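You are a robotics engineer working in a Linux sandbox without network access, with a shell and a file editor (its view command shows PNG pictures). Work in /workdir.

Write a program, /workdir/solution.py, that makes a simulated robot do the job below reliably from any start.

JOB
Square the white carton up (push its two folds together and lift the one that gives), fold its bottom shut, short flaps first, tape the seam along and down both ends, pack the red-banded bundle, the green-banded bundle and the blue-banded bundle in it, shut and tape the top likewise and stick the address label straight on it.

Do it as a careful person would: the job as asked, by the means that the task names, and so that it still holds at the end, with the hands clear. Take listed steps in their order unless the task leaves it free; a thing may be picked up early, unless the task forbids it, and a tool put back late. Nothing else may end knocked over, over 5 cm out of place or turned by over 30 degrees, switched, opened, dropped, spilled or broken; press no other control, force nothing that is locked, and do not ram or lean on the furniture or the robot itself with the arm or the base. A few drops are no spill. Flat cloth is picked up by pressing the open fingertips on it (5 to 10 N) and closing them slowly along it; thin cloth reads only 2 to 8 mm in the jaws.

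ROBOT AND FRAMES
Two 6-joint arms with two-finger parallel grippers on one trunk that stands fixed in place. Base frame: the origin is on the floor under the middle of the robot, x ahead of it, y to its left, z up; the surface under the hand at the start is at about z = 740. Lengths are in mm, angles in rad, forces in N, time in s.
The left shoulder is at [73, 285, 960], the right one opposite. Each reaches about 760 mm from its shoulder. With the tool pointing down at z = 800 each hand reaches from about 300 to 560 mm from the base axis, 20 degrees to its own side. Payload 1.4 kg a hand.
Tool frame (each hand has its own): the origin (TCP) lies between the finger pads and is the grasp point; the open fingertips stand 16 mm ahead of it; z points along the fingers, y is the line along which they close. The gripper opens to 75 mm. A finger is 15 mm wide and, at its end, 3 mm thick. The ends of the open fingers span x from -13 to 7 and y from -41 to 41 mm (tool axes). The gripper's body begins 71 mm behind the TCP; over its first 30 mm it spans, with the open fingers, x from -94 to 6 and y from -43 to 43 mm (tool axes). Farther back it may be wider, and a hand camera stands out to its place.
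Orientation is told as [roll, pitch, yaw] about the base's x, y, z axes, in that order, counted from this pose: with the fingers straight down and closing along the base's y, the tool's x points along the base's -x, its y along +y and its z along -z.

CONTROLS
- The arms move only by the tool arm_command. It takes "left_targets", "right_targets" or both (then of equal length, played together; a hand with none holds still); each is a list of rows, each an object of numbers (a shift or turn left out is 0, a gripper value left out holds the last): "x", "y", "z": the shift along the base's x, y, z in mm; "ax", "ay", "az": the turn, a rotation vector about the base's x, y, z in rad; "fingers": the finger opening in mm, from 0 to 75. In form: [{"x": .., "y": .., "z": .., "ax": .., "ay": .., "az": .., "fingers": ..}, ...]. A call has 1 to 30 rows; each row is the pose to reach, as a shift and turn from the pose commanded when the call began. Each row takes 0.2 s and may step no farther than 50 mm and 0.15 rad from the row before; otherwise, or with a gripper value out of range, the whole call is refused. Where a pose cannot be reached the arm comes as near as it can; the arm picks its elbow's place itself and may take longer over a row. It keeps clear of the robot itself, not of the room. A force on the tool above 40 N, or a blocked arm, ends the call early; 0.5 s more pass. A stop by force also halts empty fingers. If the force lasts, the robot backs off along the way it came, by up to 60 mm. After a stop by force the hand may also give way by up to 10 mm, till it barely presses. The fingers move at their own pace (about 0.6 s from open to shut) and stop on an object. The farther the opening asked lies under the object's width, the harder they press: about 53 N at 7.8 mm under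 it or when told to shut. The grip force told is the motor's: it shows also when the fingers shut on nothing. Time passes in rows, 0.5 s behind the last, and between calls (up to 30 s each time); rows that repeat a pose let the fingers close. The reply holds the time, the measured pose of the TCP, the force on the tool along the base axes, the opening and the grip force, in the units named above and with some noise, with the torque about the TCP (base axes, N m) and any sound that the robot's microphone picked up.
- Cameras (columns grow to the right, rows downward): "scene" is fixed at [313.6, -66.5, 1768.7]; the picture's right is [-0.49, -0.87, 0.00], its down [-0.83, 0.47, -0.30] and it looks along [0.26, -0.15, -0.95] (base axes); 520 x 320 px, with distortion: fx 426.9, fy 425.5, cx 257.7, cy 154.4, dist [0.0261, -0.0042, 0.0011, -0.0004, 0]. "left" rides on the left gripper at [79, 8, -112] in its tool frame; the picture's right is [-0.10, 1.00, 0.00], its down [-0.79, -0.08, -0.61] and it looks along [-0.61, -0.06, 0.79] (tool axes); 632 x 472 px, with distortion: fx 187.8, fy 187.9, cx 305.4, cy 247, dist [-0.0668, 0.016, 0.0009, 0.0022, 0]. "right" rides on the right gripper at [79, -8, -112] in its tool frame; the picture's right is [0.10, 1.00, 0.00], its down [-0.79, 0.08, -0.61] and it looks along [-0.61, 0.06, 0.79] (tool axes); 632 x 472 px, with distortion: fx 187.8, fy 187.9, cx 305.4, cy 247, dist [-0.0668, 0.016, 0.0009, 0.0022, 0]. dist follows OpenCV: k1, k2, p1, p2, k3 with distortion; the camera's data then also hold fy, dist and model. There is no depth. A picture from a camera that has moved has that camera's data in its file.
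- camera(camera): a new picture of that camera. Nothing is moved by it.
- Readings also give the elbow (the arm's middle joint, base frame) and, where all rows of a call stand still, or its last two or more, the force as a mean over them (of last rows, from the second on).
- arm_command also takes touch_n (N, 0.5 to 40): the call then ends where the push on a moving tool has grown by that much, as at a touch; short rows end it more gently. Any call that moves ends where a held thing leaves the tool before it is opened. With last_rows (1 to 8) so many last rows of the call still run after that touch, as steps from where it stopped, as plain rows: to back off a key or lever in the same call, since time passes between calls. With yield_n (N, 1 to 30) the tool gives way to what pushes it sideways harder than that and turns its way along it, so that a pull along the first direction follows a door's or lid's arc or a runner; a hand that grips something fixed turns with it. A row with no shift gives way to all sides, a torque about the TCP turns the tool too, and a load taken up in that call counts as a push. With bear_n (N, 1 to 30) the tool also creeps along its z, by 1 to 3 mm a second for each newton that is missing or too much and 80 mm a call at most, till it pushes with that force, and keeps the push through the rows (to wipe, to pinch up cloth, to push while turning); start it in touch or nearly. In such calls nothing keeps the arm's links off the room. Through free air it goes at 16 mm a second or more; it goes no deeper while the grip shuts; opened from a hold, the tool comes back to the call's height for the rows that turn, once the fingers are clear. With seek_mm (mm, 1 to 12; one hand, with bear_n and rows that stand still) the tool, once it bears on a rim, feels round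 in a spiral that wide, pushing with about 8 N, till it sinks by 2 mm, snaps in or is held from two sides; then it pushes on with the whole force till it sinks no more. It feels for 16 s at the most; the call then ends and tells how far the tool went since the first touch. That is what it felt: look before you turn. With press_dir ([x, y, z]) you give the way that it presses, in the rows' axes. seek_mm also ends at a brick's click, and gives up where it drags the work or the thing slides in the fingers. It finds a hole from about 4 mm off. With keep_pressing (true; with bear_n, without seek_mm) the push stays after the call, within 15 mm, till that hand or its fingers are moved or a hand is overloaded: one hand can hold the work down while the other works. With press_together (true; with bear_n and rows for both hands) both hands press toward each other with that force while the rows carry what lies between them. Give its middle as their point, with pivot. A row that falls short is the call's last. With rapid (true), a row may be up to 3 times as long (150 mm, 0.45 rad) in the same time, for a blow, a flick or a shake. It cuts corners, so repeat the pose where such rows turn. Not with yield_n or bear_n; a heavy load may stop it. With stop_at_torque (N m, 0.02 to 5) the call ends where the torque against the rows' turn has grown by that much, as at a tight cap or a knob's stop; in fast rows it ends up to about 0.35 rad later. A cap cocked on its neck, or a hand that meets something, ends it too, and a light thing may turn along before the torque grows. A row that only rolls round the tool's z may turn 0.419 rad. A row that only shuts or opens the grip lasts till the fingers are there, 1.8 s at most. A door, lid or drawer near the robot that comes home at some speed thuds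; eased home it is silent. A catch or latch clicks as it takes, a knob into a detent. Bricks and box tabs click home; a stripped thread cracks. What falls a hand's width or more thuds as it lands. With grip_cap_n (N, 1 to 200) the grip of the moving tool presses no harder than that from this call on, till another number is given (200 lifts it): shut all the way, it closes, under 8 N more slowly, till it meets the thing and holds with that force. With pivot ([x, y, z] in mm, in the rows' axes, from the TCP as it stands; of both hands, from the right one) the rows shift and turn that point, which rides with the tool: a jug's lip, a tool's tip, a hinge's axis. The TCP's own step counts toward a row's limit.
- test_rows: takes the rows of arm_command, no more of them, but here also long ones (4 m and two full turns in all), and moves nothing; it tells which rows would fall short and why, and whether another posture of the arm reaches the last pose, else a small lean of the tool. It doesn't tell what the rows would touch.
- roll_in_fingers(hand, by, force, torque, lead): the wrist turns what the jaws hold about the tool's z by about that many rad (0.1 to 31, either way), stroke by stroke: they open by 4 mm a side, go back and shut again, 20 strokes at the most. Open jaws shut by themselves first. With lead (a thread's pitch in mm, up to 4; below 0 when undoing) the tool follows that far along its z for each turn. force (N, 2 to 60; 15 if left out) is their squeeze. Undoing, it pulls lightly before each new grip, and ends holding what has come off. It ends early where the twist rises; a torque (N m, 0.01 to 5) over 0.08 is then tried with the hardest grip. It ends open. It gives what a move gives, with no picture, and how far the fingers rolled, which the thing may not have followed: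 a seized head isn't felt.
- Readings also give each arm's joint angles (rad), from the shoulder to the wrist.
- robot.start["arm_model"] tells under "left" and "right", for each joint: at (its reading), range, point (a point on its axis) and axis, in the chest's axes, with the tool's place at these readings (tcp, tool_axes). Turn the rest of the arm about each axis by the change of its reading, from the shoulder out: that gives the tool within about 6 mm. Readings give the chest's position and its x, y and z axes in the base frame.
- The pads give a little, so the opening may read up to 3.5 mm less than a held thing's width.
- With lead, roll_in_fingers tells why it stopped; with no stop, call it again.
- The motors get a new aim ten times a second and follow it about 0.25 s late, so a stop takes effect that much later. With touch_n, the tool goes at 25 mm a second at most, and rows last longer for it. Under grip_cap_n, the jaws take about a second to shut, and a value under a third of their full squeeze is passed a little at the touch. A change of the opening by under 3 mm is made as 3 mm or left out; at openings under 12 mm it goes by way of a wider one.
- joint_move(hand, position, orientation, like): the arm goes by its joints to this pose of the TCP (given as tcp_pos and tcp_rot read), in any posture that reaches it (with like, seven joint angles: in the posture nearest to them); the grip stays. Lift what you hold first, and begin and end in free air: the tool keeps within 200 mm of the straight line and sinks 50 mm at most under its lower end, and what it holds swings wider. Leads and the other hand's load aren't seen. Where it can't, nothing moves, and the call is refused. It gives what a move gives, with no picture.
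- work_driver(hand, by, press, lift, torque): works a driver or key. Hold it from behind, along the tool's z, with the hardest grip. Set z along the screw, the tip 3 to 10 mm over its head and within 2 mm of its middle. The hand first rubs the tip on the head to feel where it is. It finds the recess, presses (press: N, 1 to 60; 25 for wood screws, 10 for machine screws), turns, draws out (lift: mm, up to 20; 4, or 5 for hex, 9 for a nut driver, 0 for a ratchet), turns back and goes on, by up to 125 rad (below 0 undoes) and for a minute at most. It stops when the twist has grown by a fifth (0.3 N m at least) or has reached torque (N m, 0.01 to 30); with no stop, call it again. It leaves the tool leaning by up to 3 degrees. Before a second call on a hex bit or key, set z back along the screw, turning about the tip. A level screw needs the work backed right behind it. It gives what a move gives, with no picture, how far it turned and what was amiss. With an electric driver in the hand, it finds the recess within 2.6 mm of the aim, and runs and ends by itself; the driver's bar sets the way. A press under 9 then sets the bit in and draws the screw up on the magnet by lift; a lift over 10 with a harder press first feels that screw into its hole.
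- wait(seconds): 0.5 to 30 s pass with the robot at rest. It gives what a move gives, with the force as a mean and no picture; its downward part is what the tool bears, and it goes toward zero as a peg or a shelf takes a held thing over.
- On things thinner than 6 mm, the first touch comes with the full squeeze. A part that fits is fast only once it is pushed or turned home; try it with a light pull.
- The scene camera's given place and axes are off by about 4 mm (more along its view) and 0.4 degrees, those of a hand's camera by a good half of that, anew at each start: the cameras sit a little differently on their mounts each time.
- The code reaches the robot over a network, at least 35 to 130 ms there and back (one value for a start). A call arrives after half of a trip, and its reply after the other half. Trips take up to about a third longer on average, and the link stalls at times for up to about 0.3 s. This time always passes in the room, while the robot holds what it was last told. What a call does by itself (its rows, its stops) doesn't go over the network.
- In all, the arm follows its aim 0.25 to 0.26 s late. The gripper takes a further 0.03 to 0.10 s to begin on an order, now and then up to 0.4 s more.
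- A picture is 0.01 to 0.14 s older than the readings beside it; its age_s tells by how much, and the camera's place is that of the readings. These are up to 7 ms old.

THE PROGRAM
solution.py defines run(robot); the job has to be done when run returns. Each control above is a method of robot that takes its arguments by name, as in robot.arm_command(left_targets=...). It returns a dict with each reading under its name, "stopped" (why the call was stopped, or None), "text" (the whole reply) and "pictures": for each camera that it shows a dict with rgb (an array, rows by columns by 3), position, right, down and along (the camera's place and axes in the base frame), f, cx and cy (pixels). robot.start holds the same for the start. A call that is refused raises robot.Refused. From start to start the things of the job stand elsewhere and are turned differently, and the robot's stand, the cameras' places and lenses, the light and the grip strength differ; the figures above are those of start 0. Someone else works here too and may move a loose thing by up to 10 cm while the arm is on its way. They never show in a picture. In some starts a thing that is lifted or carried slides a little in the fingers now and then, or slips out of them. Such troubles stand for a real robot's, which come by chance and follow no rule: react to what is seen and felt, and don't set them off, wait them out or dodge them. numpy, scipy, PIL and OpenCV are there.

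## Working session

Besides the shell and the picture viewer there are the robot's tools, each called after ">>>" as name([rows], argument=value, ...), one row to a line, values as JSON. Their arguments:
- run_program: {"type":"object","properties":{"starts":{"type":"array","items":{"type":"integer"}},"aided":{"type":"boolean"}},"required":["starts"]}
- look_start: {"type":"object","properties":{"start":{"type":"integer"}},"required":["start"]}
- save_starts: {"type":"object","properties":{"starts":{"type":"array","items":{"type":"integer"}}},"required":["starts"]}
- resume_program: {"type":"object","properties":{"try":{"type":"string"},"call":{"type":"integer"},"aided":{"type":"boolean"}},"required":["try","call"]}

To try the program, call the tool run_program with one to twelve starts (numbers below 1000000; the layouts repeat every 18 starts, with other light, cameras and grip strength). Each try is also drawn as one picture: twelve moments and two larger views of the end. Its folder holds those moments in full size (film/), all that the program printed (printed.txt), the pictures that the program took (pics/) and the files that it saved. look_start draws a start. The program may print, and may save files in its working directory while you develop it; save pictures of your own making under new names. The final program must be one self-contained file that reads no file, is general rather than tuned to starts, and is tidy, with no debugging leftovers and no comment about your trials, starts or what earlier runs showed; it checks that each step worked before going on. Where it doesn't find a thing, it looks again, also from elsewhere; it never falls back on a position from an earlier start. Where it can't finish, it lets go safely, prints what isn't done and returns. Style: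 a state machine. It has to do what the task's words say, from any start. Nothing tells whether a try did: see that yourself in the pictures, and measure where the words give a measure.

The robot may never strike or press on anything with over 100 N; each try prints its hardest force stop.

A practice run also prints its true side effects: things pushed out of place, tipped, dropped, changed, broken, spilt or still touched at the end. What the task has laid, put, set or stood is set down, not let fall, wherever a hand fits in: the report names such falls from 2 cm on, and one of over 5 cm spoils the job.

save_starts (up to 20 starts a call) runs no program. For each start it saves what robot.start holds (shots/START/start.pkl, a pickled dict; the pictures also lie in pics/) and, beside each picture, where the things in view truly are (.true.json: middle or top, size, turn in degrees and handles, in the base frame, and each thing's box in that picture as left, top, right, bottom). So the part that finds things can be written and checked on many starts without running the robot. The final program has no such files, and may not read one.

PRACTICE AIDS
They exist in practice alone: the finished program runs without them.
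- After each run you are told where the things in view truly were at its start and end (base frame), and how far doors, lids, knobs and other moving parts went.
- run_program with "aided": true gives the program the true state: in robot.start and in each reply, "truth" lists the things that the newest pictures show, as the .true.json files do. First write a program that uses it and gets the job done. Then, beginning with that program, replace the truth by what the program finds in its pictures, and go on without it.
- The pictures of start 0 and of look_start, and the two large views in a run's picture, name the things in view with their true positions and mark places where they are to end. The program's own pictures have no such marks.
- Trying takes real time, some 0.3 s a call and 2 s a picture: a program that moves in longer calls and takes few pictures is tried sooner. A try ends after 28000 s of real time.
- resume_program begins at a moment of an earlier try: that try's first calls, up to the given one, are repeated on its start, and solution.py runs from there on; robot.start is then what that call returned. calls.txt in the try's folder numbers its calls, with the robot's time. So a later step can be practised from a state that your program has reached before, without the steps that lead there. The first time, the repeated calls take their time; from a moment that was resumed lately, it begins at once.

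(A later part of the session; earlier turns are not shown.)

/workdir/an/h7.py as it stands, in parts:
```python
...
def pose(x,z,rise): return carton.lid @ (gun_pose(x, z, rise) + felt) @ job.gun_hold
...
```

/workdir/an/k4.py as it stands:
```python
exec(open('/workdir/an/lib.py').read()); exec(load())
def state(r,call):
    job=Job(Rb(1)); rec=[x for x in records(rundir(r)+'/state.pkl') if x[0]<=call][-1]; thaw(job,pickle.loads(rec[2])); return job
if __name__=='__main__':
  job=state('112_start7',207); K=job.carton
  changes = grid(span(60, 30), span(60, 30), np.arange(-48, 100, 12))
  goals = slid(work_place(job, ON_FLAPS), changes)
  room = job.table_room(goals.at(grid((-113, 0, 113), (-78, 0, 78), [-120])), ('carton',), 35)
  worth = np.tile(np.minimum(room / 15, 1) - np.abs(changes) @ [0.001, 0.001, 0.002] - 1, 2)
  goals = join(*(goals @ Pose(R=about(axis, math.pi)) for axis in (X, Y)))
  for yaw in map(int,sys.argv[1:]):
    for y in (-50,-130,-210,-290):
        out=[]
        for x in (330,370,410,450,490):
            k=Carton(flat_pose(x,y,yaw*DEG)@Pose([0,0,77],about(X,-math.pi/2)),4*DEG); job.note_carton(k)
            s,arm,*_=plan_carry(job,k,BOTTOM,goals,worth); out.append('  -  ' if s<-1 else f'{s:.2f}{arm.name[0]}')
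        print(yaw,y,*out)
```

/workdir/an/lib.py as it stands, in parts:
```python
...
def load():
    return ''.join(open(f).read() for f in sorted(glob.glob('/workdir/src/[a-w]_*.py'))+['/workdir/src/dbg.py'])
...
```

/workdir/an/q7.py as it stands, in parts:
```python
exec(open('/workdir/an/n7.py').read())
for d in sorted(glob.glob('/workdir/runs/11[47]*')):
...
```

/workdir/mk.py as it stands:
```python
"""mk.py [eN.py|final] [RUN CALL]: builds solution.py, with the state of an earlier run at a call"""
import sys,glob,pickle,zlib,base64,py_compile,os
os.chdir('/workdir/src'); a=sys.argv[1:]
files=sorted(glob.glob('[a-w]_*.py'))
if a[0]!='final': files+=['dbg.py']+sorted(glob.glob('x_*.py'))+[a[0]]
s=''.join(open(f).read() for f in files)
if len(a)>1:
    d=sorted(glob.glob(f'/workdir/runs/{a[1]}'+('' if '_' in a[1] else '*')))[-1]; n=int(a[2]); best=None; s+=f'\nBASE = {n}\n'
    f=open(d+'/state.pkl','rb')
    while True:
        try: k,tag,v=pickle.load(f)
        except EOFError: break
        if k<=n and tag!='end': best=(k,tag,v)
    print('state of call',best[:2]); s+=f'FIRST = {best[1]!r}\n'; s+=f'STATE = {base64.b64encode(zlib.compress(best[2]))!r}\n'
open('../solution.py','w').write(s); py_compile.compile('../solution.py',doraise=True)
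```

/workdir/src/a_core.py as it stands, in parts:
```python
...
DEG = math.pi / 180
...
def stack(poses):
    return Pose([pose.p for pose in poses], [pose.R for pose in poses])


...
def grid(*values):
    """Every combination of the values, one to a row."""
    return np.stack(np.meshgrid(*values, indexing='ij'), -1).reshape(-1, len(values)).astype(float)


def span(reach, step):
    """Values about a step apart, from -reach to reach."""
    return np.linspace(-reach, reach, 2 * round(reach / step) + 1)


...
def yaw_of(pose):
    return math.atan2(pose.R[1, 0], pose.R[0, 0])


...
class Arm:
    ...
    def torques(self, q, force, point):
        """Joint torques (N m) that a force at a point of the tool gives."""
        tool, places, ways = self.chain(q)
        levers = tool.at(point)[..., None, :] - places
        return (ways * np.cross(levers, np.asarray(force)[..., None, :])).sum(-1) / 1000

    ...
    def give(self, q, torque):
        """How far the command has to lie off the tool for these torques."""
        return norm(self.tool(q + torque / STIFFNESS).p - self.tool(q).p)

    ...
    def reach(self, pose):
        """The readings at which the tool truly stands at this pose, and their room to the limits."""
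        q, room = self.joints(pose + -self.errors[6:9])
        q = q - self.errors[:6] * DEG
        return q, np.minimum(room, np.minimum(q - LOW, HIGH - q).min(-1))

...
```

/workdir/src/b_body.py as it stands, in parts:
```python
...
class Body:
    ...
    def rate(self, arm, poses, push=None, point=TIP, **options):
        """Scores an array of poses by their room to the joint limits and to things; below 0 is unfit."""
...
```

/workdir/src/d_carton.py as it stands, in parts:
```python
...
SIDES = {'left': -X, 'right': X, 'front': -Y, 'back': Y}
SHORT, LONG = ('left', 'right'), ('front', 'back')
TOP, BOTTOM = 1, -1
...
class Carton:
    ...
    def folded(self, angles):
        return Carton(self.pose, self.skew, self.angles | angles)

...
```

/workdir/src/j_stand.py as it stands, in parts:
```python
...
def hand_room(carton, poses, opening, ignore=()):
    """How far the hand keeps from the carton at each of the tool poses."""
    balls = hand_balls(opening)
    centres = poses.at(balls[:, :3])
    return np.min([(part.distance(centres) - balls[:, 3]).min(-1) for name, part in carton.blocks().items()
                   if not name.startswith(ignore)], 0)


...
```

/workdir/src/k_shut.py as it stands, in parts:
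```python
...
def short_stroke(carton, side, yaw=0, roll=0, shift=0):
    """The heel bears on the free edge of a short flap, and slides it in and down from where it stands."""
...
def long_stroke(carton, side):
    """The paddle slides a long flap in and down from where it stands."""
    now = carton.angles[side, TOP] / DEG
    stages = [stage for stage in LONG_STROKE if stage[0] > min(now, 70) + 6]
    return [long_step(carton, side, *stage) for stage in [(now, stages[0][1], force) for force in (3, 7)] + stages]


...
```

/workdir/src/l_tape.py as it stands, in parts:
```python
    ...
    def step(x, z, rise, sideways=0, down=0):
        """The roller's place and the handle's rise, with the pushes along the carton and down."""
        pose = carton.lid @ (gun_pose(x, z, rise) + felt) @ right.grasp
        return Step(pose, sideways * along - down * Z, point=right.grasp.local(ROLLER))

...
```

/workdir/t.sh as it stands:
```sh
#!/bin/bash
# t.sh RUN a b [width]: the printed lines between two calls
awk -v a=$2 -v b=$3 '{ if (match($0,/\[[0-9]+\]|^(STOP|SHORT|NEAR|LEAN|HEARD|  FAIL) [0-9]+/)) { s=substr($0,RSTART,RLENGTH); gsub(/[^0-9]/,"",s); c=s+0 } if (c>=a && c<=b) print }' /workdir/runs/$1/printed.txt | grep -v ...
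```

```bash
cd /workdir && cat > an/q8.py <<'E'
exec(open('/workdir/an/n7.py').read())
def strain(arm,step):
    q=arm.reach(step.pose)[0]; return arm.give(q,arm.torques(q,step.push,step.point))
for run,call in (('118_start130',504),('118_start135',560),('118_start142',600),('118_start139',360),('118_start136',560)):
    job=state(run,call); K=job.carton.folded({(s,TOP):0.0 for s in SIDES}); print(run,np.round(K.pose.p),round(yaw_of(K.pose)/DEG))
    for side,arm in (('left',job.left),('right',job.right)):
        options=grid(span(30, 10), span(45, 15), span(25, 25))
        poses = stack([stack([step.pose for step in short_stroke(K, side, *one)[1::2]]) for one in options])
        score = np.minimum(job.rate(arm, poses, opening=0, ignore=('arm', 'carton')), hand_room(K, poses, 0, ('carton ' + side,)) / 15).min(1)
        chosen = options[(score - np.abs(options) @ [1 / 200, 1 / 300, 1 / 300]).argmax()]
        G=np.array([max(strain(arm,s) for s in short_stroke(K,side,*o)[4::2]) for o in options]); ok=score>0.3
        k=np.where(ok,G,999).argmin()
        print('  ',side,chosen,round(score.max(),2),[round(strain(arm,s)) for s in short_stroke(K,side,*chosen)[2:]],'best',options[k],round(G[k]),round(score[k],2))
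    for side in LONG: print('  ',side,[round(strain(job.left,s)) for s in long_stroke(K,side)[2:]])
E
python3 an/q8.py; ./t.sh 118_start130 523 732 140 | grep -v "find_carton\|locate" | head -70
```

```text
118_start130 [ 521. -193.  793.] -76
   left [-30.  45.   0.] -0.29 [64, 71, 69, 67, 63, 67, 72, 71, 71] best [-30. -45. -25.] 35 -35.13
   right [-20. -15.  25.] 1.0 [44, 46, 43, 40, 37, 37, 39, 39, 39] best [-10. -30.  25.] 42 1.0
   front [81, 89, 93, 96, 88, 79, 74, 83]
   back [85, 93, 96, 100, 91, 83, 79, 87]
118_start135 [ 485. -155.  793.] -85
   left [-30.  15.  25.] 0.65 [46, 51, 49, 46, 43, 46, 49, 47, 47] best [-30.  15.  25.] 49 0.65
   right [-10.   0.   0.] 1.0 [36, 39, 36, 34, 31, 32, 34, 33, 33] best [ 10. -30.   0.] 36 0.73
   front [64, 70, 74, 77, 70, 63, 60, 66]
   back [72, 79, 81, 84, 77, 69, 65, 73]
118_start142 [ 485. -195.  793.] -81
   left [-30.  30.   0.] -0.49 [56, 62, 61, 58, 55, 59, 63, 61, 61] best [-30. -45. -25.] 34 -30.77
   right [-20. -15.  25.] 0.97 [40, 42, 40, 37, 34, 35, 37, 36, 36] best [-10. -30.  25.] 39 0.82
   front [74, 81, 85, 88, 80, 73, 68, 76]
   back [78, 85, 89, 92, 84, 76, 72, 80]
118_start139 [ 363. -249.  867.] -101
   left [-20.  15.  25.] 0.19 [51, 57, 55, 52, 49, 51, 54, 51, 51] best [-30. -45. -25.] 32 -35.77
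   right [-10. -15.   0.] 1.0 [26, 28, 27, 26, 25, 27, 29, 29, 29] best [-10.   0.   0.] 25 0.49
   front [68, 75, 79, 82, 75, 68, 64, 71]
   back [73, 80, 83, 86, 78, 70, 67, 74]
118_start136 [ 437. -174.  793.] -93
   left [-30.  15.  25.] 0.86 [46, 51, 49, 47, 44, 48, 51, 50, 50] best [-30.  15.  25.] 51 0.86
   right [-10.   0.   0.] 1.0 [30, 33, 31, 29, 26, 27, 29, 28, 28] best [0. 0. 0.] 29 0.5
   front [61, 67, 71, 74, 67, 61, 57, 63]
   back [67, 73, 75, 78, 70, 63, 60, 66]
[525] -> spread t=1010 real=1289
 [540] spread back 4.3 | [ 524. -191. 793.] yaw -78 th 88 L45 R0 F-0 B1 | l-0,3,1 r-0,-0,-1
 [547] at the flap | [ 524. -191. 793.] yaw -78 th 88 L45 R0 F-0 B1 | l-0,-0,-1 r0,2,-0
NEAR 552 left wall 0
[552] -> line_up t=1086 real=1386
 [557] line up 0.08 0.47 [ 520. -188. 793.49] -76 | [ 526. -191. 793.] yaw -78 th 88 L45 R0 F-0 B-1 | l1,0,-1 r1,1,-0
[557] -> fold_short t=0 real=1408
 [567] 3 0.0 | [ 535. -203. 793.] yaw -79 th 88 L78 R0 F-0 B-1 | l-6,-4,-12 r-1,1,-2
 [569] 5 -0.7 | [ 537. -205. 793.] yaw -80 th 88 L92 R0 F-3 B-1 | l1,-3,1 r-1,1,-1
 [571] 7 0.1 | [ 538. -204. 793.] yaw -79 th 88 L99 R0 F-3 B-1 | l3,-1,5 r-1,1,-1
[579] -> fold_short t=0 real=1464
 [586] 3 0.0 | [ 538. -206. 793.] yaw -79 th 88 L55 R24 F-2 B-1 | l0,1,-1 r-0,-3,-7
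 [588] 5 -1.0 | [ 538. -206. 793.] yaw -79 th 88 L55 R64 F-2 B-1 | l0,1,-1 r-3,-6,-18
 [590] 7 -1.0 | [ 538. -206. 793.] yaw -79 th 88 L54 R82 F-2 B-1 | l0,1,-1 r-3,-1,-0
 [592] 9 -1.0 | [ 537. -208. 793.] yaw -79 th 88 L54 R98 F-2 B-1 | l0,1,-1 r-5,0,-8
[599] -> line_up t=0 real=1508
 [604] line up -3.0 0.47 [ 520. -188. 793.49] -76 | [ 537. -208. 793.] yaw -79 th 88 L54 R52 F-2 B-1 | l0,1,-1 r-0,-0,-1
 [610] at the flap | [ 537. -208. 793.] yaw -79 th 88 L54 R52 F-2 B-1 | l1,0,0 r0,1,-1
 [612] lifted | [ 528. -200. 802.] yaw -79 [-0.03 -0.08 1. ] th 88 L54 R52 F-4 B-1 | l-5,-2,-14 r1,2,-0
 [614] carried | [ 509. -182. 805.] yaw -75 [-0.03 -0.13 0.99] th 88 L54 R52 F-7 B-1 | l-6,-3,-9 r1,1,-0
 [616] down | [ 517. -188. 795.] yaw -75 th 88 L54 R52 F-2 B-1 | l-3,-2,1 r1,1,-0
 [618] let go | [ 517. -188. 793.] yaw -76 th 88 L54 R52 F-1 B-1 | l3,2,5 r1,2,-0
[618] -> line_up t=1213 real=1558
 [623] line up 0.37 0.47 [ 520. -188. 793.48] -76 | [ 517. -188. 793.] yaw -76 th 88 L54 R52 F-1 B-1 | l2,1,-4 r-0,1,1
[623] -> fold_short t=0 real=1572
[623] -> fold_long t=0 real=1572
LEAN 633 right up to 6 N forearm 
 [633] 3 0.0 | [ 526. -194. 793.] yaw -73 th 88 L92 R94 F-1 B-1 | l2,1,-4 r4,-1,-12
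LEAN 634 right up to 5 N forearm 
LEAN 636 right up to 5 N forearm 
LEAN 637 right up to 5 N forearm 
LEAN 638 right up to 5 N forearm 
LEAN 639 right up to 5 N forearm 
LEAN 640 right up to 5 N forearm 
 [640] 3 0.0 | [ 526. -194. 793.] yaw -73 th 88 L91 R93 F24 B-2 | l-2,0,-0 r5,-1,-12
LEAN 641 right up to 6 N forearm 
LEAN 642 right up to 8 N forearm 
 [642] 5 -0.0 | [ 529. -196. 793.] yaw -73 th 88 L95 R94 F41 B-2 | l2,-6,9 r8,1,-13
LEAN 643 right up to 9 N forearm 
 [647] 3 -1.0 | [ 533. -200. 792.] yaw -72 th 88 L90 R90 F90 B-1 | l-7,0,-3 r-2,-2,-6
 [663] 3 0.0 | [ 533. -201. 792.] yaw -72 th 88 L90 R90 F90 B14 | l-1,9,2 r4,-3,-9
STOP 664 row 2 (left hand): the arm was blocked (hand on something outside); 
 FAIL 667 Stopped a move was cut short: row 2 (left hand): the arm was blocked (hand on something outside);  at: fold_long:2218 < fold_down:
fold_long: a move was cut short: row 2 (left hand): the arm was blocked (hand on something outside); 
[671] -> review_flaps t=1295 real=1656
[687] -> line_up t=0 real=1709
 [695] line up -7.42 0.47 [ 520. -188. 793.48] -76 | [ 533. -201. 792.] yaw -72 th 88 L87 R89 F53 B11 | l2,-0,-1 r-2,2,-2
 FAIL 695 Failed the carton cannot be set in place at: line_up:2060
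line_up: the carton cannot be set in place
[698] -> review_carton t=1370 real=1741
 [703] review [1.08 0.78 1.07 0.63] | [ 533. -201. 792.] yaw -72 th 88 L87 R89 F53 B11 | l0,-0,-1 r0,-0,-1
[703] -> line_up t=0 real=1759
 [714] line up -7.36 0.47 [ 520. -188. 793.5] -76 | [ 533. -200. 792.] yaw -72 th 88 L87 R89 F53 B11 | l0,-1,-1 r-1,0,-2
 FAIL 714 Failed the carton cannot be set in place at: line_up:2060
line_up: the carton cannot be set in place
[717] -> review_carton t=1424 real=1807
 [721] review [1.06 0.81 1.18 0.7 ] | [ 533. -201. 792.] yaw -72 th 88 L87 R89 F53 B11 | l1,0,-1 r1,1,-1
[721] -> line_up t=0 real=1824
 [732] line up -6.09 0.47 [ 520. -188. 793.5] -76 | [ 533. -201. 792.] yaw -72 th 88 L87 R89 F53 B11 | l1,-0,-2 r-0,0,-0
 FAIL 732 Failed the carton cannot be set in place at: line_up:2060
end 732
```

```bash
cd /workdir && python3 - <<'E'
import pickle
def records(f):
    out=[]; f=open(f,'rb')
    while True:
        try: out.append(pickle.load(f))
        except EOFError: return out
for r,c in (('118_start130',642),('118_start135',614),('118_start142',618)):
    L=records(f'/workdir/runs/{r}/log.pkl')
    print([l for l in L[c]['text'].split('\n') if 'lean' in l], L[c]['right_elbow'], L[c]['right_tcp_pos'], L[c]['right_joint angles'])
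E
for d in runs/118* runs/117_start11[157]; do echo "$(basename $d): $(awk '/-> fold_long/{f=1;n=0} f&&/\] (3|5|7) -?[0-9]\.[0-9] /{n++; if(n==3||n==4) print} /-> (swing|review)/{f=0}' $d/printed.txt | sed 's/  */ /g; s/th [0-9]*//; s/|//g; s/ B[-0-9]*//; s/ r[-0-9,]* *$//; s/yaw//' | tr '\n' ';' | cut -c1-300)"; done
```

```text
['the right forearm leant on something, up to 8 N'] [318.1, -279.1, 1073.1] [538.7, -115.9, 853.0] [0.082, 1.129, 0.0, 0.892, 1.152, 0.831, 1.391]
['the right forearm leant on something, up to 4 N'] [288.0, -277.0, 1121.1] [524.8, -108.9, 845.3] [0.101, 0.915, 0.0, 1.339, 0.756, 0.846, 1.623]
['the right forearm leant on something, up to 6 N'] [286.1, -282.8, 1124.0] [508.6, -119.1, 854.4] [0.073, 0.901, 0.0, 1.351, 0.843, 0.796, 1.511]
118_start128:  [311] 5 -1.0  [ 415. -173. 866.]  -98  L109 R101 F49  l0,-5,-5; [316] 3 -1.0  [ 425. -173. 866.]  -95  L90 R90 F90 b5  l-1,-2,-5;
118_start130:  [263] 5 -0.8  [ 379. -234. 866.]  -101  L101 R99 F55  l-2,1,-6; [268] 3 -1.0  [ 395. -235. 866.]  -96  L90 R90 F90 b6  l-4,0,-1; [642] 5 -0.0  [ 529. -196. 793.]  -73  L95 R94 F41  l2,-6,9; [647] 3 -1.0  [ 533. -200. 792.]  -72  L90 R90 F90  l-7,0,-3;
118_start131:  [306] 5 -1.0  [ 426. -158. 866.]  -84  L113 R97 F50  l1,0,-1; [311] 3 -1.0  [ 434. -156. 866.]  -75  L90 R90 F90  l-4,-0,-5;
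118_start132:  [393] 5 -0.7  [ 370. -232. 866.]  -103  L100 R97 F49  l0,1,-3; [398] 3 -1.0  [ 383. -228. 866.]  -97  L90 R90 F90 b4  l-3,-1,-4; [720] 5 -1.0  [ 416. -221. 793.]  -93  L105 R100 F46  l3,-6,2; [725] 3 -1.0  [ 422. -222. 793.]  -90  L90 R90 F90  l-4,-1,-4;
118_start134:  [325] 5 -1.0  [ 363. -214. 866.]  -105  L104 R99 F54  l-4,-2,-11; [330] 3 -1.0  [ 369. -214. 866.]  -103  L90 R90 F90 b6  l-6,-3,-8;
118_start135:  [283] 5 -1.0  [ 484. -138. 866.]  -82  L104 R100 F54  l-2,-0,-7; [288] 3 -1.0  [ 498. -133. 866.]  -78  L90 R90 F90 b4  l-5,-1,-4; [581] 5 -1.0  [ 498. -160. 792.]  -79  L104 R91 F44  l0,-4,1; [619] 5 -1.0  [ 507. -175. 792.]  -84  L107 R107 F47  l1,-16,-0; [624] 3 -1.0  [ 514. -179. 792.]  -85  L9
118_start136:  [286] 5 -1.0  [ 403. -176. 866.]  -101  L101 R97 F45  l-2,-6,-3; [291] 3 -1.0  [ 404. -174. 866.]  -99  L90 R90 F90 b5  l-2,-6,-7; [585] 5 -0.7  [ 444. -189. 792.]  -93  L87 R94 F51  l-3,-2,-5; [590] 3 -1.0  [ 450. -193. 792.]  -93  L90 R90 F90  l-5,-4,-4; [708] 3 0.0  [ 460. -200. 792.]  -95  L90 
118_start138:  [289] 5 -1.0  [ 400. -172. 866.]  -101  L107 R100 F55  l-1,-2,-10; [294] 3 -1.0  [ 412. -171. 866.]  -97  L90 R90 F90 b6  l-5,-2,-5; [575] 5 -1.0  [ 505. -159. 792.]  -80  L97 R97 F41  l2,-6,5;
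118_start139:  [302] 5 -1.0  [ 391. -242. 866.]  -100  L101 R89 F42  l4,-7,5; [307] 3 -1.0  [ 394. -244. 870.]  -94 [ 0.04 -0.01 1. ]  L90 R90 F90  l0,-3,-5; [672] 5 -1.0  [ 382. -231. 793.]  -101  L95 R96 F53  l-3,-3,-7; [677] 3 -1.0  [ 387. -236. 792.]  -101  L90 R90 F90  l-4,-7,-4;
118_start140:  [305] 5 -1.0  [ 391. -237. 866.]  -100  L107 R101 F48  l-3,-7,-4; [310] 3 -1.0  [ 398. -235. 866.]  -97  L90 R90 F90 b5  l-5,-6,-7;
118_start141:  [291] 5 -1.0  [ 386. -237. 866.]  -101  L99 R96 F51  l-1,-3,-6; [296] 3 -1.0  [ 399. -235. 866.]  -95  L90 R90 F90  l-4,-3,-5; [577] 5 -1.0  [ 464. -235. 792.]  -87  L104 R100 F45  l0,-5,-0; [583] 3 -1.0  [ 469. -235. 792.]  -85  L90 R90 F90  l-7,-1,-8;
118_start142:  [314] 5 -1.0  [ 363. -231. 866.]  -104  L106 R100 F55  l-0,1,-15; [319] 3 -1.0  [ 373. -231. 866.]  -101  L90 R90 F90 b5  l-3,-2,-9; [618] 5 -1.0  [ 492. -201. 792.]  -77  L98 R89 F42  l1,-6,-1; [623] 3 -1.0  [ 485. -190. 792.]  -73  L90 R90 F90  l-9,1,-11;
117_start111:  [240] 5 -1.0  [ 392. -227. 866.]  -104  L102 R98 F53  l-1,-4,-10; [245] 3 -1.0  [ 401. -225. 866.]  -101  L90 R90 F90 b5  l-2,-6,-6; [524] 5 -0.8  [ 464. -232. 792.]  -87  L104 R92 F45  l2,-8,5; [529] 3 -1.0  [ 465. -222. 792.]  -81  L90 R90 F90  l-5,-4,-1;
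117_start115:  [257] 5 -1.0  [ 458. -139. 866.]  -92  L104 R93 F51  l-3,-2,-6; [262] 3 -1.0  [ 463. -139. 866.]  -89  L90 R90 F90 b6  l-3,-5,-6; [594] 5 -1.0  [ 504. -149. 793.]  -80  L107 R91 F45  l1,-4,1; [599] 3 -1.0  [ 496. -139. 793.]  -77  L90 R90 F90  l-6,-3,-5;
117_start117:  [294] 5 -1.0  [ 472. -136. 866.]  -90  L109 R102 F50  l-3,-3,-4; [299] 3 -1.0  [ 479. -133. 866.]  -87  L90 R90 F90 b4  l-5,-4,-5; [597] 5 -1.0  [ 498. -144. 793.]  -79  L107 R92 F46  l3,-5,2; [602] 3 -1.0  [ 493. -140. 793.]  -76  L90 R90 F90  l-5,-4,-4;
```

```bash
cd /workdir && wc -l src/*.py && cat mk.sh && cat src/b_body.py
```

```text
   353 src/a_core.py
   330 src/b_body.py
   286 src/c_see.py
   157 src/d_carton.py
   157 src/dbg.py
    16 src/e1.py
     7 src/e2.py
    19 src/e3.py
    11 src/e4.py
    23 src/e5.py
    74 src/e_things.py
   116 src/f_job.py
   119 src/g_survey.py
   257 src/h_bundles.py
   152 src/i_open.py
   218 src/j_stand.py
   172 src/k_shut.py
   191 src/l_gun.py
   188 src/l_tape.py
   132 src/m_flip.py
    67 src/n_pack.py
   229 src/o_label.py
    89 src/w_run.py
  3363 total
#!/bin/bash
python3 /workdir/mk.py "$@"


# ---------------------------------------------------------------- moving

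SHELF_TOP = 856.0
SHELF = block(Pose(), (-130, -432, 815), (163, 432, SHELF_TOP))
FEET = [block(Pose(), (10, y - 45, SHELF_TOP), (125, y + 45, 930)) for y in (-300, 300)]
MAST = block(Pose(), (-125, -62, SHELF_TOP), (-16, 62, 1800))
ROW_MM, ROW_RAD = 46.0, 0.135
MOST_GIVE = 101.0       # an arm whose command lies much farther off counts as blocked
NO_LOAD = np.zeros((0, 4))
NEAR_TIP = np.clip(20 + 0.3 * hand_balls(0)[:, 2], 0, None)     # room that the fingers need not keep at work


def all_turns(directions=200, rolls=12):
    """Orientations spread evenly over all that there are."""
    k = np.arange(directions) + 0.5
    up, around = 1 - 2 * k / directions, k * math.pi * (3 - math.sqrt(5))
    ring = np.sqrt(1 - up ** 2)
    frames = np.array([axes(z, x=X) for z in np.column_stack([ring * np.cos(around), ring * np.sin(around), up])])
    return (frames[:, None] @ about(Z, np.arange(rolls) * 2 * math.pi / rolls)).reshape(-1, 3, 3)


TURNS = all_turns()


def padded(radii):
    """The radii of an arm's balls with the room that the robot keeps between its arms' links."""
    return radii + np.where(radii >= 35, 24, np.where(radii >= 19, 14, 4))


def apart(balls, others):
    """The room between an arm's balls, for each of its postures, and the other's in any of theirs."""
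    (centres, radii), spots = balls, others[0].reshape(-1, 3)
    squares = (centres ** 2).sum(-1)[..., None] + (spots ** 2).sum(-1) - 2 * centres @ spots.T
    gaps = np.sqrt(np.maximum(squares, 0)) - np.resize(padded(others[1]), len(spots)) - padded(radii)[:, None]
    return gaps.min((-1, -2))


class Step:
    """Where the tool is to be, the force that it is to exert at a point of it, and the opening."""

    def __init__(self, pose, push=None, fingers=None, point=TIP):
        self.pose, self.push, self.fingers, self.point = pose, push, fingers, point


def lag(arm):
    """How far the working point of a tool stands off its aim."""
    return arm.true_pose().at(arm.aim.point) - arm.aim.pose.at(arm.aim.point)


class Body:
    """Both arms, moved in terms of where the tools truly are."""

    def __init__(self, robot):
        self.robot = robot
        self.left, self.right = Arm('left'), Arm('right')
        self.arms = (self.left, self.right)
        self.things = {}
        self.random = np.random.default_rng(1)
        self.note(robot.start)
        for arm in self.arms:
            arm.fingers, arm.sent = min(arm.opening, 75.0), arm.read
            arm.aim = Step(arm.true_pose())

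    def other(self, arm):
        return self.right if arm is self.left else self.left

    def note(self, reply):
        for arm in self.arms:
            if arm.name + '_tcp_pos' in reply:
                R = Rotation.from_euler('xyz', reply[arm.name + '_tcp_rot']).as_matrix() @ READ_UPRIGHT
                arm.read = Pose(reply[arm.name + '_tcp_pos'], R)
                arm.q = arm.joints(arm.read)[0]
                arm.force = np.array(reply[arm.name + '_contact_force'], float)
                arm.opening, arm.angles = reply[arm.name + '_opening'], reply[arm.name + '_joint angles']
        return reply

    def rebase(self, arm):
        """Commands an arm to stay where it is, so that its command is known again after a stop."""
        arm.sent, arm.trim = arm.read, np.zeros(6)
        arm.aim = Step(arm.true_pose())
        pose = arm.tool(np.clip(arm.order(arm.reach(arm.aim.pose)[0]), LOW + 0.01, HIGH - 0.01))
        with suppress(self.robot.Refused):
            angles = Rotation.from_matrix(pose.R @ READ_UPRIGHT).as_euler('xyz')
            reply = self.note(self.robot.joint_move(hand=arm.name, position=pose.p.tolist(), orientation=angles.tolist(),
                                                    like=list(arm.angles)))
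            arm.sent = arm.read if reply['stopped'] else pose

    def command(self, arm, step):
        """The joint command that brings about a step."""
        q = arm.reach(step.pose)[0]
        torque = np.zeros(6) if step.push is None else arm.torques(q, step.push, step.point)
        behind = 0 if arm.aim.push is None else np.clip(-lag(arm) @ unit(arm.aim.push + 1e-9), 0, 15)
        return arm.order(q, torque / max(arm.give(q, torque) / (MOST_GIVE - behind), 1))

    def play(self, paths, **options):
        """Sends rows of (joint command, opening), 30 to a call. Gives the reason of a stop, or None."""
        rows = {arm: [(arm.sent, None)] for arm in paths}
        for k in range(max(map(len, paths.values()))):
            aims = {arm: path[min(k, len(path) - 1)] for arm, path in paths.items()}
            legs = {arm: (rows[arm][-1][0], arm.tool(np.clip(q, LOW, HIGH))) for arm, (q, _) in aims.items()}
            count = max(1, math.ceil(max(np.max(np.divide(a.gap(b), (49, 0.147))) for a, b in legs.values())))
            for arm, (a, b) in legs.items():
                rows[arm] += [(a.toward(b, (n + 1) / count), aims[arm][1]) for n in range(count)]
        for first in range(1, len(rows[arm]), 30):
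            targets = {arm.name + '_targets': [arm.row(*aim) for aim in own[first:first + 30]] for arm, own in rows.items()}
            reply = self.note(self.robot.arm_command(**targets, **options))
            for arm, own in rows.items():
                arm.sent = own[first:first + 30][-1][0]
            stopped = reply['stopped'] or next((key for key in reply if 'out of reach' in key), None)
            emptied = [arm for arm in paths if arm.opening < 0.7 * arm.held]
            for arm in emptied:
                arm.hold()
            pressing = {arm: [arm.aim] for arm in self.arms if arm not in paths and arm.aim.push is not None}
            for arm in self.arms if reply['stopped'] else paths if stopped else ():
                self.rebase(arm)
            if reply['stopped'] and pressing:       # a stop ends the other hand's push too
                self.follow(pressing, 60)
            if emptied:
                raise Failed(f'something has slipped from the {emptied[0].name} hand')
            if stopped:
                return stopped
        return None

    def follow(self, steps, speed=120.0, **options):
        """Takes one or both tools along straight lines through their steps, in time with each other."""
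        steps = {arm: [Step(arm.attainable(step.pose, step.point), step.push, step.fingers, step.point) for step in own]
                 for arm, own in steps.items()}
        paths = {arm: [] for arm in steps}
        before = {arm: (arm.aim.pose, arm.joints(arm.sent)[0]) for arm in steps}
        for k in range(max(map(len, steps.values()))):
            legs, count = {}, 1
            for arm, own in steps.items():
                step = own[min(k, len(own) - 1)]
                (start, q0), q1 = before[arm], self.command(arm, step)
                legs[arm] = (start, step, q0 - arm.reach(start)[0], q1 - arm.reach(step.pose)[0])
                for mm, rad in (start.gap(step.pose), arm.tool(q0).gap(arm.tool(q1))):
                    count = max(count, math.ceil(max(mm, 200 * rad) / min(0.2 * speed, 40)),
                                math.ceil(rad / 0.12))
                strain = norm(arm.tool(q1).p - step.pose.p) - norm(arm.tool(q0).p - start.p)
                count = max(count, math.ceil(strain / 6))
                before[arm] = (step.pose, q1)
            for arm, (start, step, extra0, extra1) in legs.items():
                for part in np.arange(1, count + 1) / count:
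                    q = arm.reach(start.toward(step.pose, part))[0]
                    paths[arm].append((q + extra0 + part * (extra1 - extra0), step.fingers))
        for arm, own in steps.items():
            arm.aim = own[-1]
        stopped = self.play(paths, **options)
        if stopped and 'touch_n' not in options:
            raise Stopped('a move was cut short: ' + stopped)
        return stopped

    def move(self, arm, pose, fingers=None, push=None, point=TIP, speed=120.0, **options):
        return self.follow({arm: [Step(pose, push, fingers, point)]}, speed, **options)

    def shift(self, arm, by, **options):
        return self.move(arm, arm.aim.pose + by, **options)

    def grip(self, arm, fingers, **options):
        """Opens or shuts the fingers where they are, and gives the opening reached."""
        if fingers > 0:
            arm.hold()
        self.play({arm: [(arm.joints(arm.sent)[0], fingers)] * 2}, **options)
        return arm.opening

    def settle(self, arm, within=0.8, tries=3):
        """Works off what joint friction leaves between the aim and the tool, in free air."""
        aim = arm.aim
        for _ in range(tries):
            now = arm.true_pose()
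            change = arm.reach(aim.pose)[0] - arm.reach(now)[0]
            part = min(1.0, (28 - norm(arm.force)) / (norm(arm.reckoned(arm.q, STIFFNESS * change)) + 1))
            if norm(now.at(TIP) - aim.pose.at(TIP)) < within or part < 0.1:
                break
            arm.trim = np.clip(arm.trim + part * change, -0.04, 0.04)
            try:
                self.follow({arm: [aim]})
            except Stopped:
                self.follow({arm: [aim]}, 60)
                break

    # ------------------------------------------------------------ finding a way

    @staticmethod
    def body_room(arm, q, opening=None, load=None):
        """The least distance of the arm at readings q from the trunk and from its own upper links."""
        centres, radii = arm.balls(q, opening, load, as_read=True)
        least = (SHELF.distance(centres[..., 3:, :]) - radii[3:] + 7 * (radii[3:] < 8)).min(-1)
        for part in (MAST, *FEET):
            least = np.minimum(least, (part.distance(centres[..., 6:, :]) - radii[6:]).min(-1) - 4)
        own = norm(centres[..., LINKS:, None, :] - centres[..., None, :5, :]) - radii[LINKS:, None] - (70, 70, 52, 28, 24)
        shoulder = norm(centres[..., LINKS:, :] - arm.base) - radii[LINKS:] - 75
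        return np.minimum(least, np.minimum(own.min((-1, -2)), shoulder.min(-1)))

    def clearance(self, arm, q, opening=None, load=None, ignore=(), other_q=None, touching=False):
        """The least distance of the arm at readings q from the table, the things and the robot."""
        centres, radii = arm.balls(q, opening, load)
        if touching:
            radii[LINKS:LINKS + len(NEAR_TIP)] -= NEAR_TIP
        least = np.minimum((centres[..., 2] - radii).min(-1) - TABLE, self.body_room(arm, q, opening, load))
        for name, thing in self.things.items():
            if not name.startswith(tuple(ignore)):
                least = np.minimum(least, (thing.distance(centres) - radii).min(-1))
        if 'arm' not in ignore:
            other = self.other(arm)
            places = [other.q, other.joints(other.sent)[0]] if other_q is None else other_q
            least = np.minimum(least, apart((centres, radii), other.balls(places)))
        return least

    def rate(self, arm, poses, push=None, point=TIP, **options):
        """Scores an array of poses by their room to the joint limits and to things; below 0 is unfit."""
        q, room = arm.reach(poses)
        score = np.minimum(room / 0.15, 1)
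        fit = room > 0
        if fit.any():
            parts = np.array_split(q[fit], fit.sum() // 300 + 1)
            free = np.concatenate([self.clearance(arm, part, **options) for part in parts])
            if push is not None:
                sent = q[fit] + arm.torques(q[fit], np.broadcast_to(push, poses.p.shape)[fit], point) / STIFFNESS
                free = np.minimum(free, self.body_room(arm, sent, options.get('opening')))
            score[fit] = np.minimum(score[fit], free / 20)
        return score

    @staticmethod
    def sequence(scores, turns=TURNS, stiff=0.5):
        """The numbers of the orientations, one for each array of scores, that score best and differ least."""
        fit = [np.flatnonzero(score > max(score.max() - 0.6, -0.5)) for score in scores]
        if not all(map(len, fit)):
            raise Failed('no posture fits')
        cost, came = (1 - scores[0][fit[0]]) ** 2, []
        for score, before, now in zip(scores[1:], fit, fit[1:]):
            apart = (3 - turns[now].reshape(-1, 9) @ turns[before].reshape(-1, 9).T)    # about the angle squared
            total = cost + stiff * apart * (1 + 4 * apart)
            came.append(total.argmin(1))
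            cost = total.min(1) + (1 - score[now]) ** 2
        path = [int(cost.argmin())]
        for back in came[::-1]:
            path.append(back[path[-1]])
        chosen = [among[k] for among, k in zip(fit, path[::-1])]
        return chosen, min(score[k] for score, k in zip(scores, chosen))

    def way(self, arm, goal, margin, ignore, barred):
        """Corners of a free path in joint space from the arm's aim to the goal, shunning barred postures."""
        start = arm.reach(arm.aim.pose)[0]
        ends = np.array([start, goal])
        at_ends = np.minimum(self.clearance(arm, ends, ignore=ignore) - 1, margin)
        lever = np.array([550, 550, 420, 260, 190, 120])
        least_out = min(arm.outreach(ends).min() - 20, 110)

        def free(a, b):
            q = np.linspace(a, b, int(np.abs(b - a) @ lever / 14) + 2)
            away = norm((q[:, None] - ends) * lever)
            need = np.minimum(margin, (at_ends + 0.12 * away).min(-1))
            if any((norm((q - one) * lever) < np.minimum(away.min(-1), 110)).any() for one in barred):
                return False
            return (arm.outreach(q) >= least_out).all() and all(
                (self.clearance(arm, q[k::4], ignore=ignore) >= need[k::4]).all() for k in range(min(4, len(q))))

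        if free(start, goal):
            return [start, goal]
        trees = [[(start, None)], [(goal, None)]]
        for tree, end in zip(trees, ends):
            tool = arm.tool(end)
            for retreat in (Z, -tool.R[:, 2], unit(Z - tool.R[:, 2] + 1e-6)):
                parent = 0
                for q, room in zip(*arm.joints(stack([tool + far * retreat for far in (40, 80, 130)]))):
                    if room < 0 or not free(tree[parent][0], q):
                        break
                    tree.append((q, parent))
                    parent = len(tree) - 1
        for k in range(1500):
            spread, margin = 0.25 + k / 500, max(margin * 0.9985, 3)
            target = np.clip(start + self.random.random() * (goal - start) + self.random.normal(0, spread, 6),
                             LOW + 0.05, HIGH - 0.05)
            target[0] = np.clip(target[0], ends[:, 0].min() - 0.5, ends[:, 0].max() + 0.5)
            joined = []
            for tree in (trees if k % 2 else trees[::-1]):
                near = int(norm((np.array([node[0] for node in tree]) - target) * lever).argmin())
                if not joined:
                    target = tree[near][0] + (target - tree[near][0]) * min(
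                        1.0, self.random.uniform(40, 200) / norm((target - tree[near][0]) * lever))
                if not free(tree[near][0], target):
                    break
                tree.append((target, near))
                joined.append(tree)
            if len(joined) == 2:
                halves = []
                for tree in trees:
                    index, half = len(tree) - 1, []
                    while index is not None:
                        half.append(tree[index][0])
                        index = tree[index][1]
                    halves.append(half)
                path = halves[0][::-1] + halves[1][1:]
                for _ in range(40):
                    i, j = sorted(self.random.integers(0, len(path) - 1, 2))
                    a, b = (path[n] + self.random.random() * (path[n + 1] - path[n]) for n in (i, j))
                    if i < j and free(a, b):
                        path[i + 1:j + 1] = [a, b]
                return path
        raise Failed(f'no free way for the {arm.name} arm')

    def travel(self, arm, pose, fingers=None, margin=18.0, ignore=(), pace=1.0):
        """Goes to a pose through free air, around whatever is known to be in the way."""
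        pose, barred = arm.attainable(pose), []
        goal = arm.reach(pose)[0]
        for _ in range(3):
            corners = self.way(arm, goal, margin + 12 * len(barred), ignore, barred)
            dense = np.vstack([np.linspace(a, b, int(np.abs(b - a).max() / 0.004) + 2)
                               for a, b in zip(corners, corners[1:])])
            if not self.run_along(arm, dense, fingers, pace):
                arm.aim = Step(pose)
                return
            barred.append(arm.q)
            reached = int(norm(dense - arm.q).argmin())
            self.run_along(arm, dense[max(reached - 45, 0):reached + 1][::-1], None, pace)
        raise Failed(f'the {arm.name} arm is stopped on its way')

    def run_along(self, arm, dense, fingers, pace):
        """Plays a densely given path in joint space, easing in and out."""
        tools = arm.tool(np.vstack([dense[:1], dense]))
        angles = norm(turn_of(tools.R[1:] @ np.swapaxes(tools.R[:-1], -1, -2)))
        rows = np.cumsum(np.maximum(norm(np.diff(tools.p, axis=0)) / ROW_MM, angles / ROW_RAD)) / pace
        marks = np.linspace(0, rows[-1], math.ceil(rows[-1]) + 1)
        marks = np.r_[marks[min(1, len(marks) - 1)] / 2, marks[1:-1], max(rows[-1] - 0.2, 0), rows[-1]]
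        arm.trim, arm.aim = np.zeros(6), Step(arm.true_pose(dense[-1]))
        path = [dense[min(np.searchsorted(rows, mark), len(dense) - 1)] for mark in np.sort(marks)]
        return self.play({arm: [(arm.order(q), fingers) for q in path]})
```

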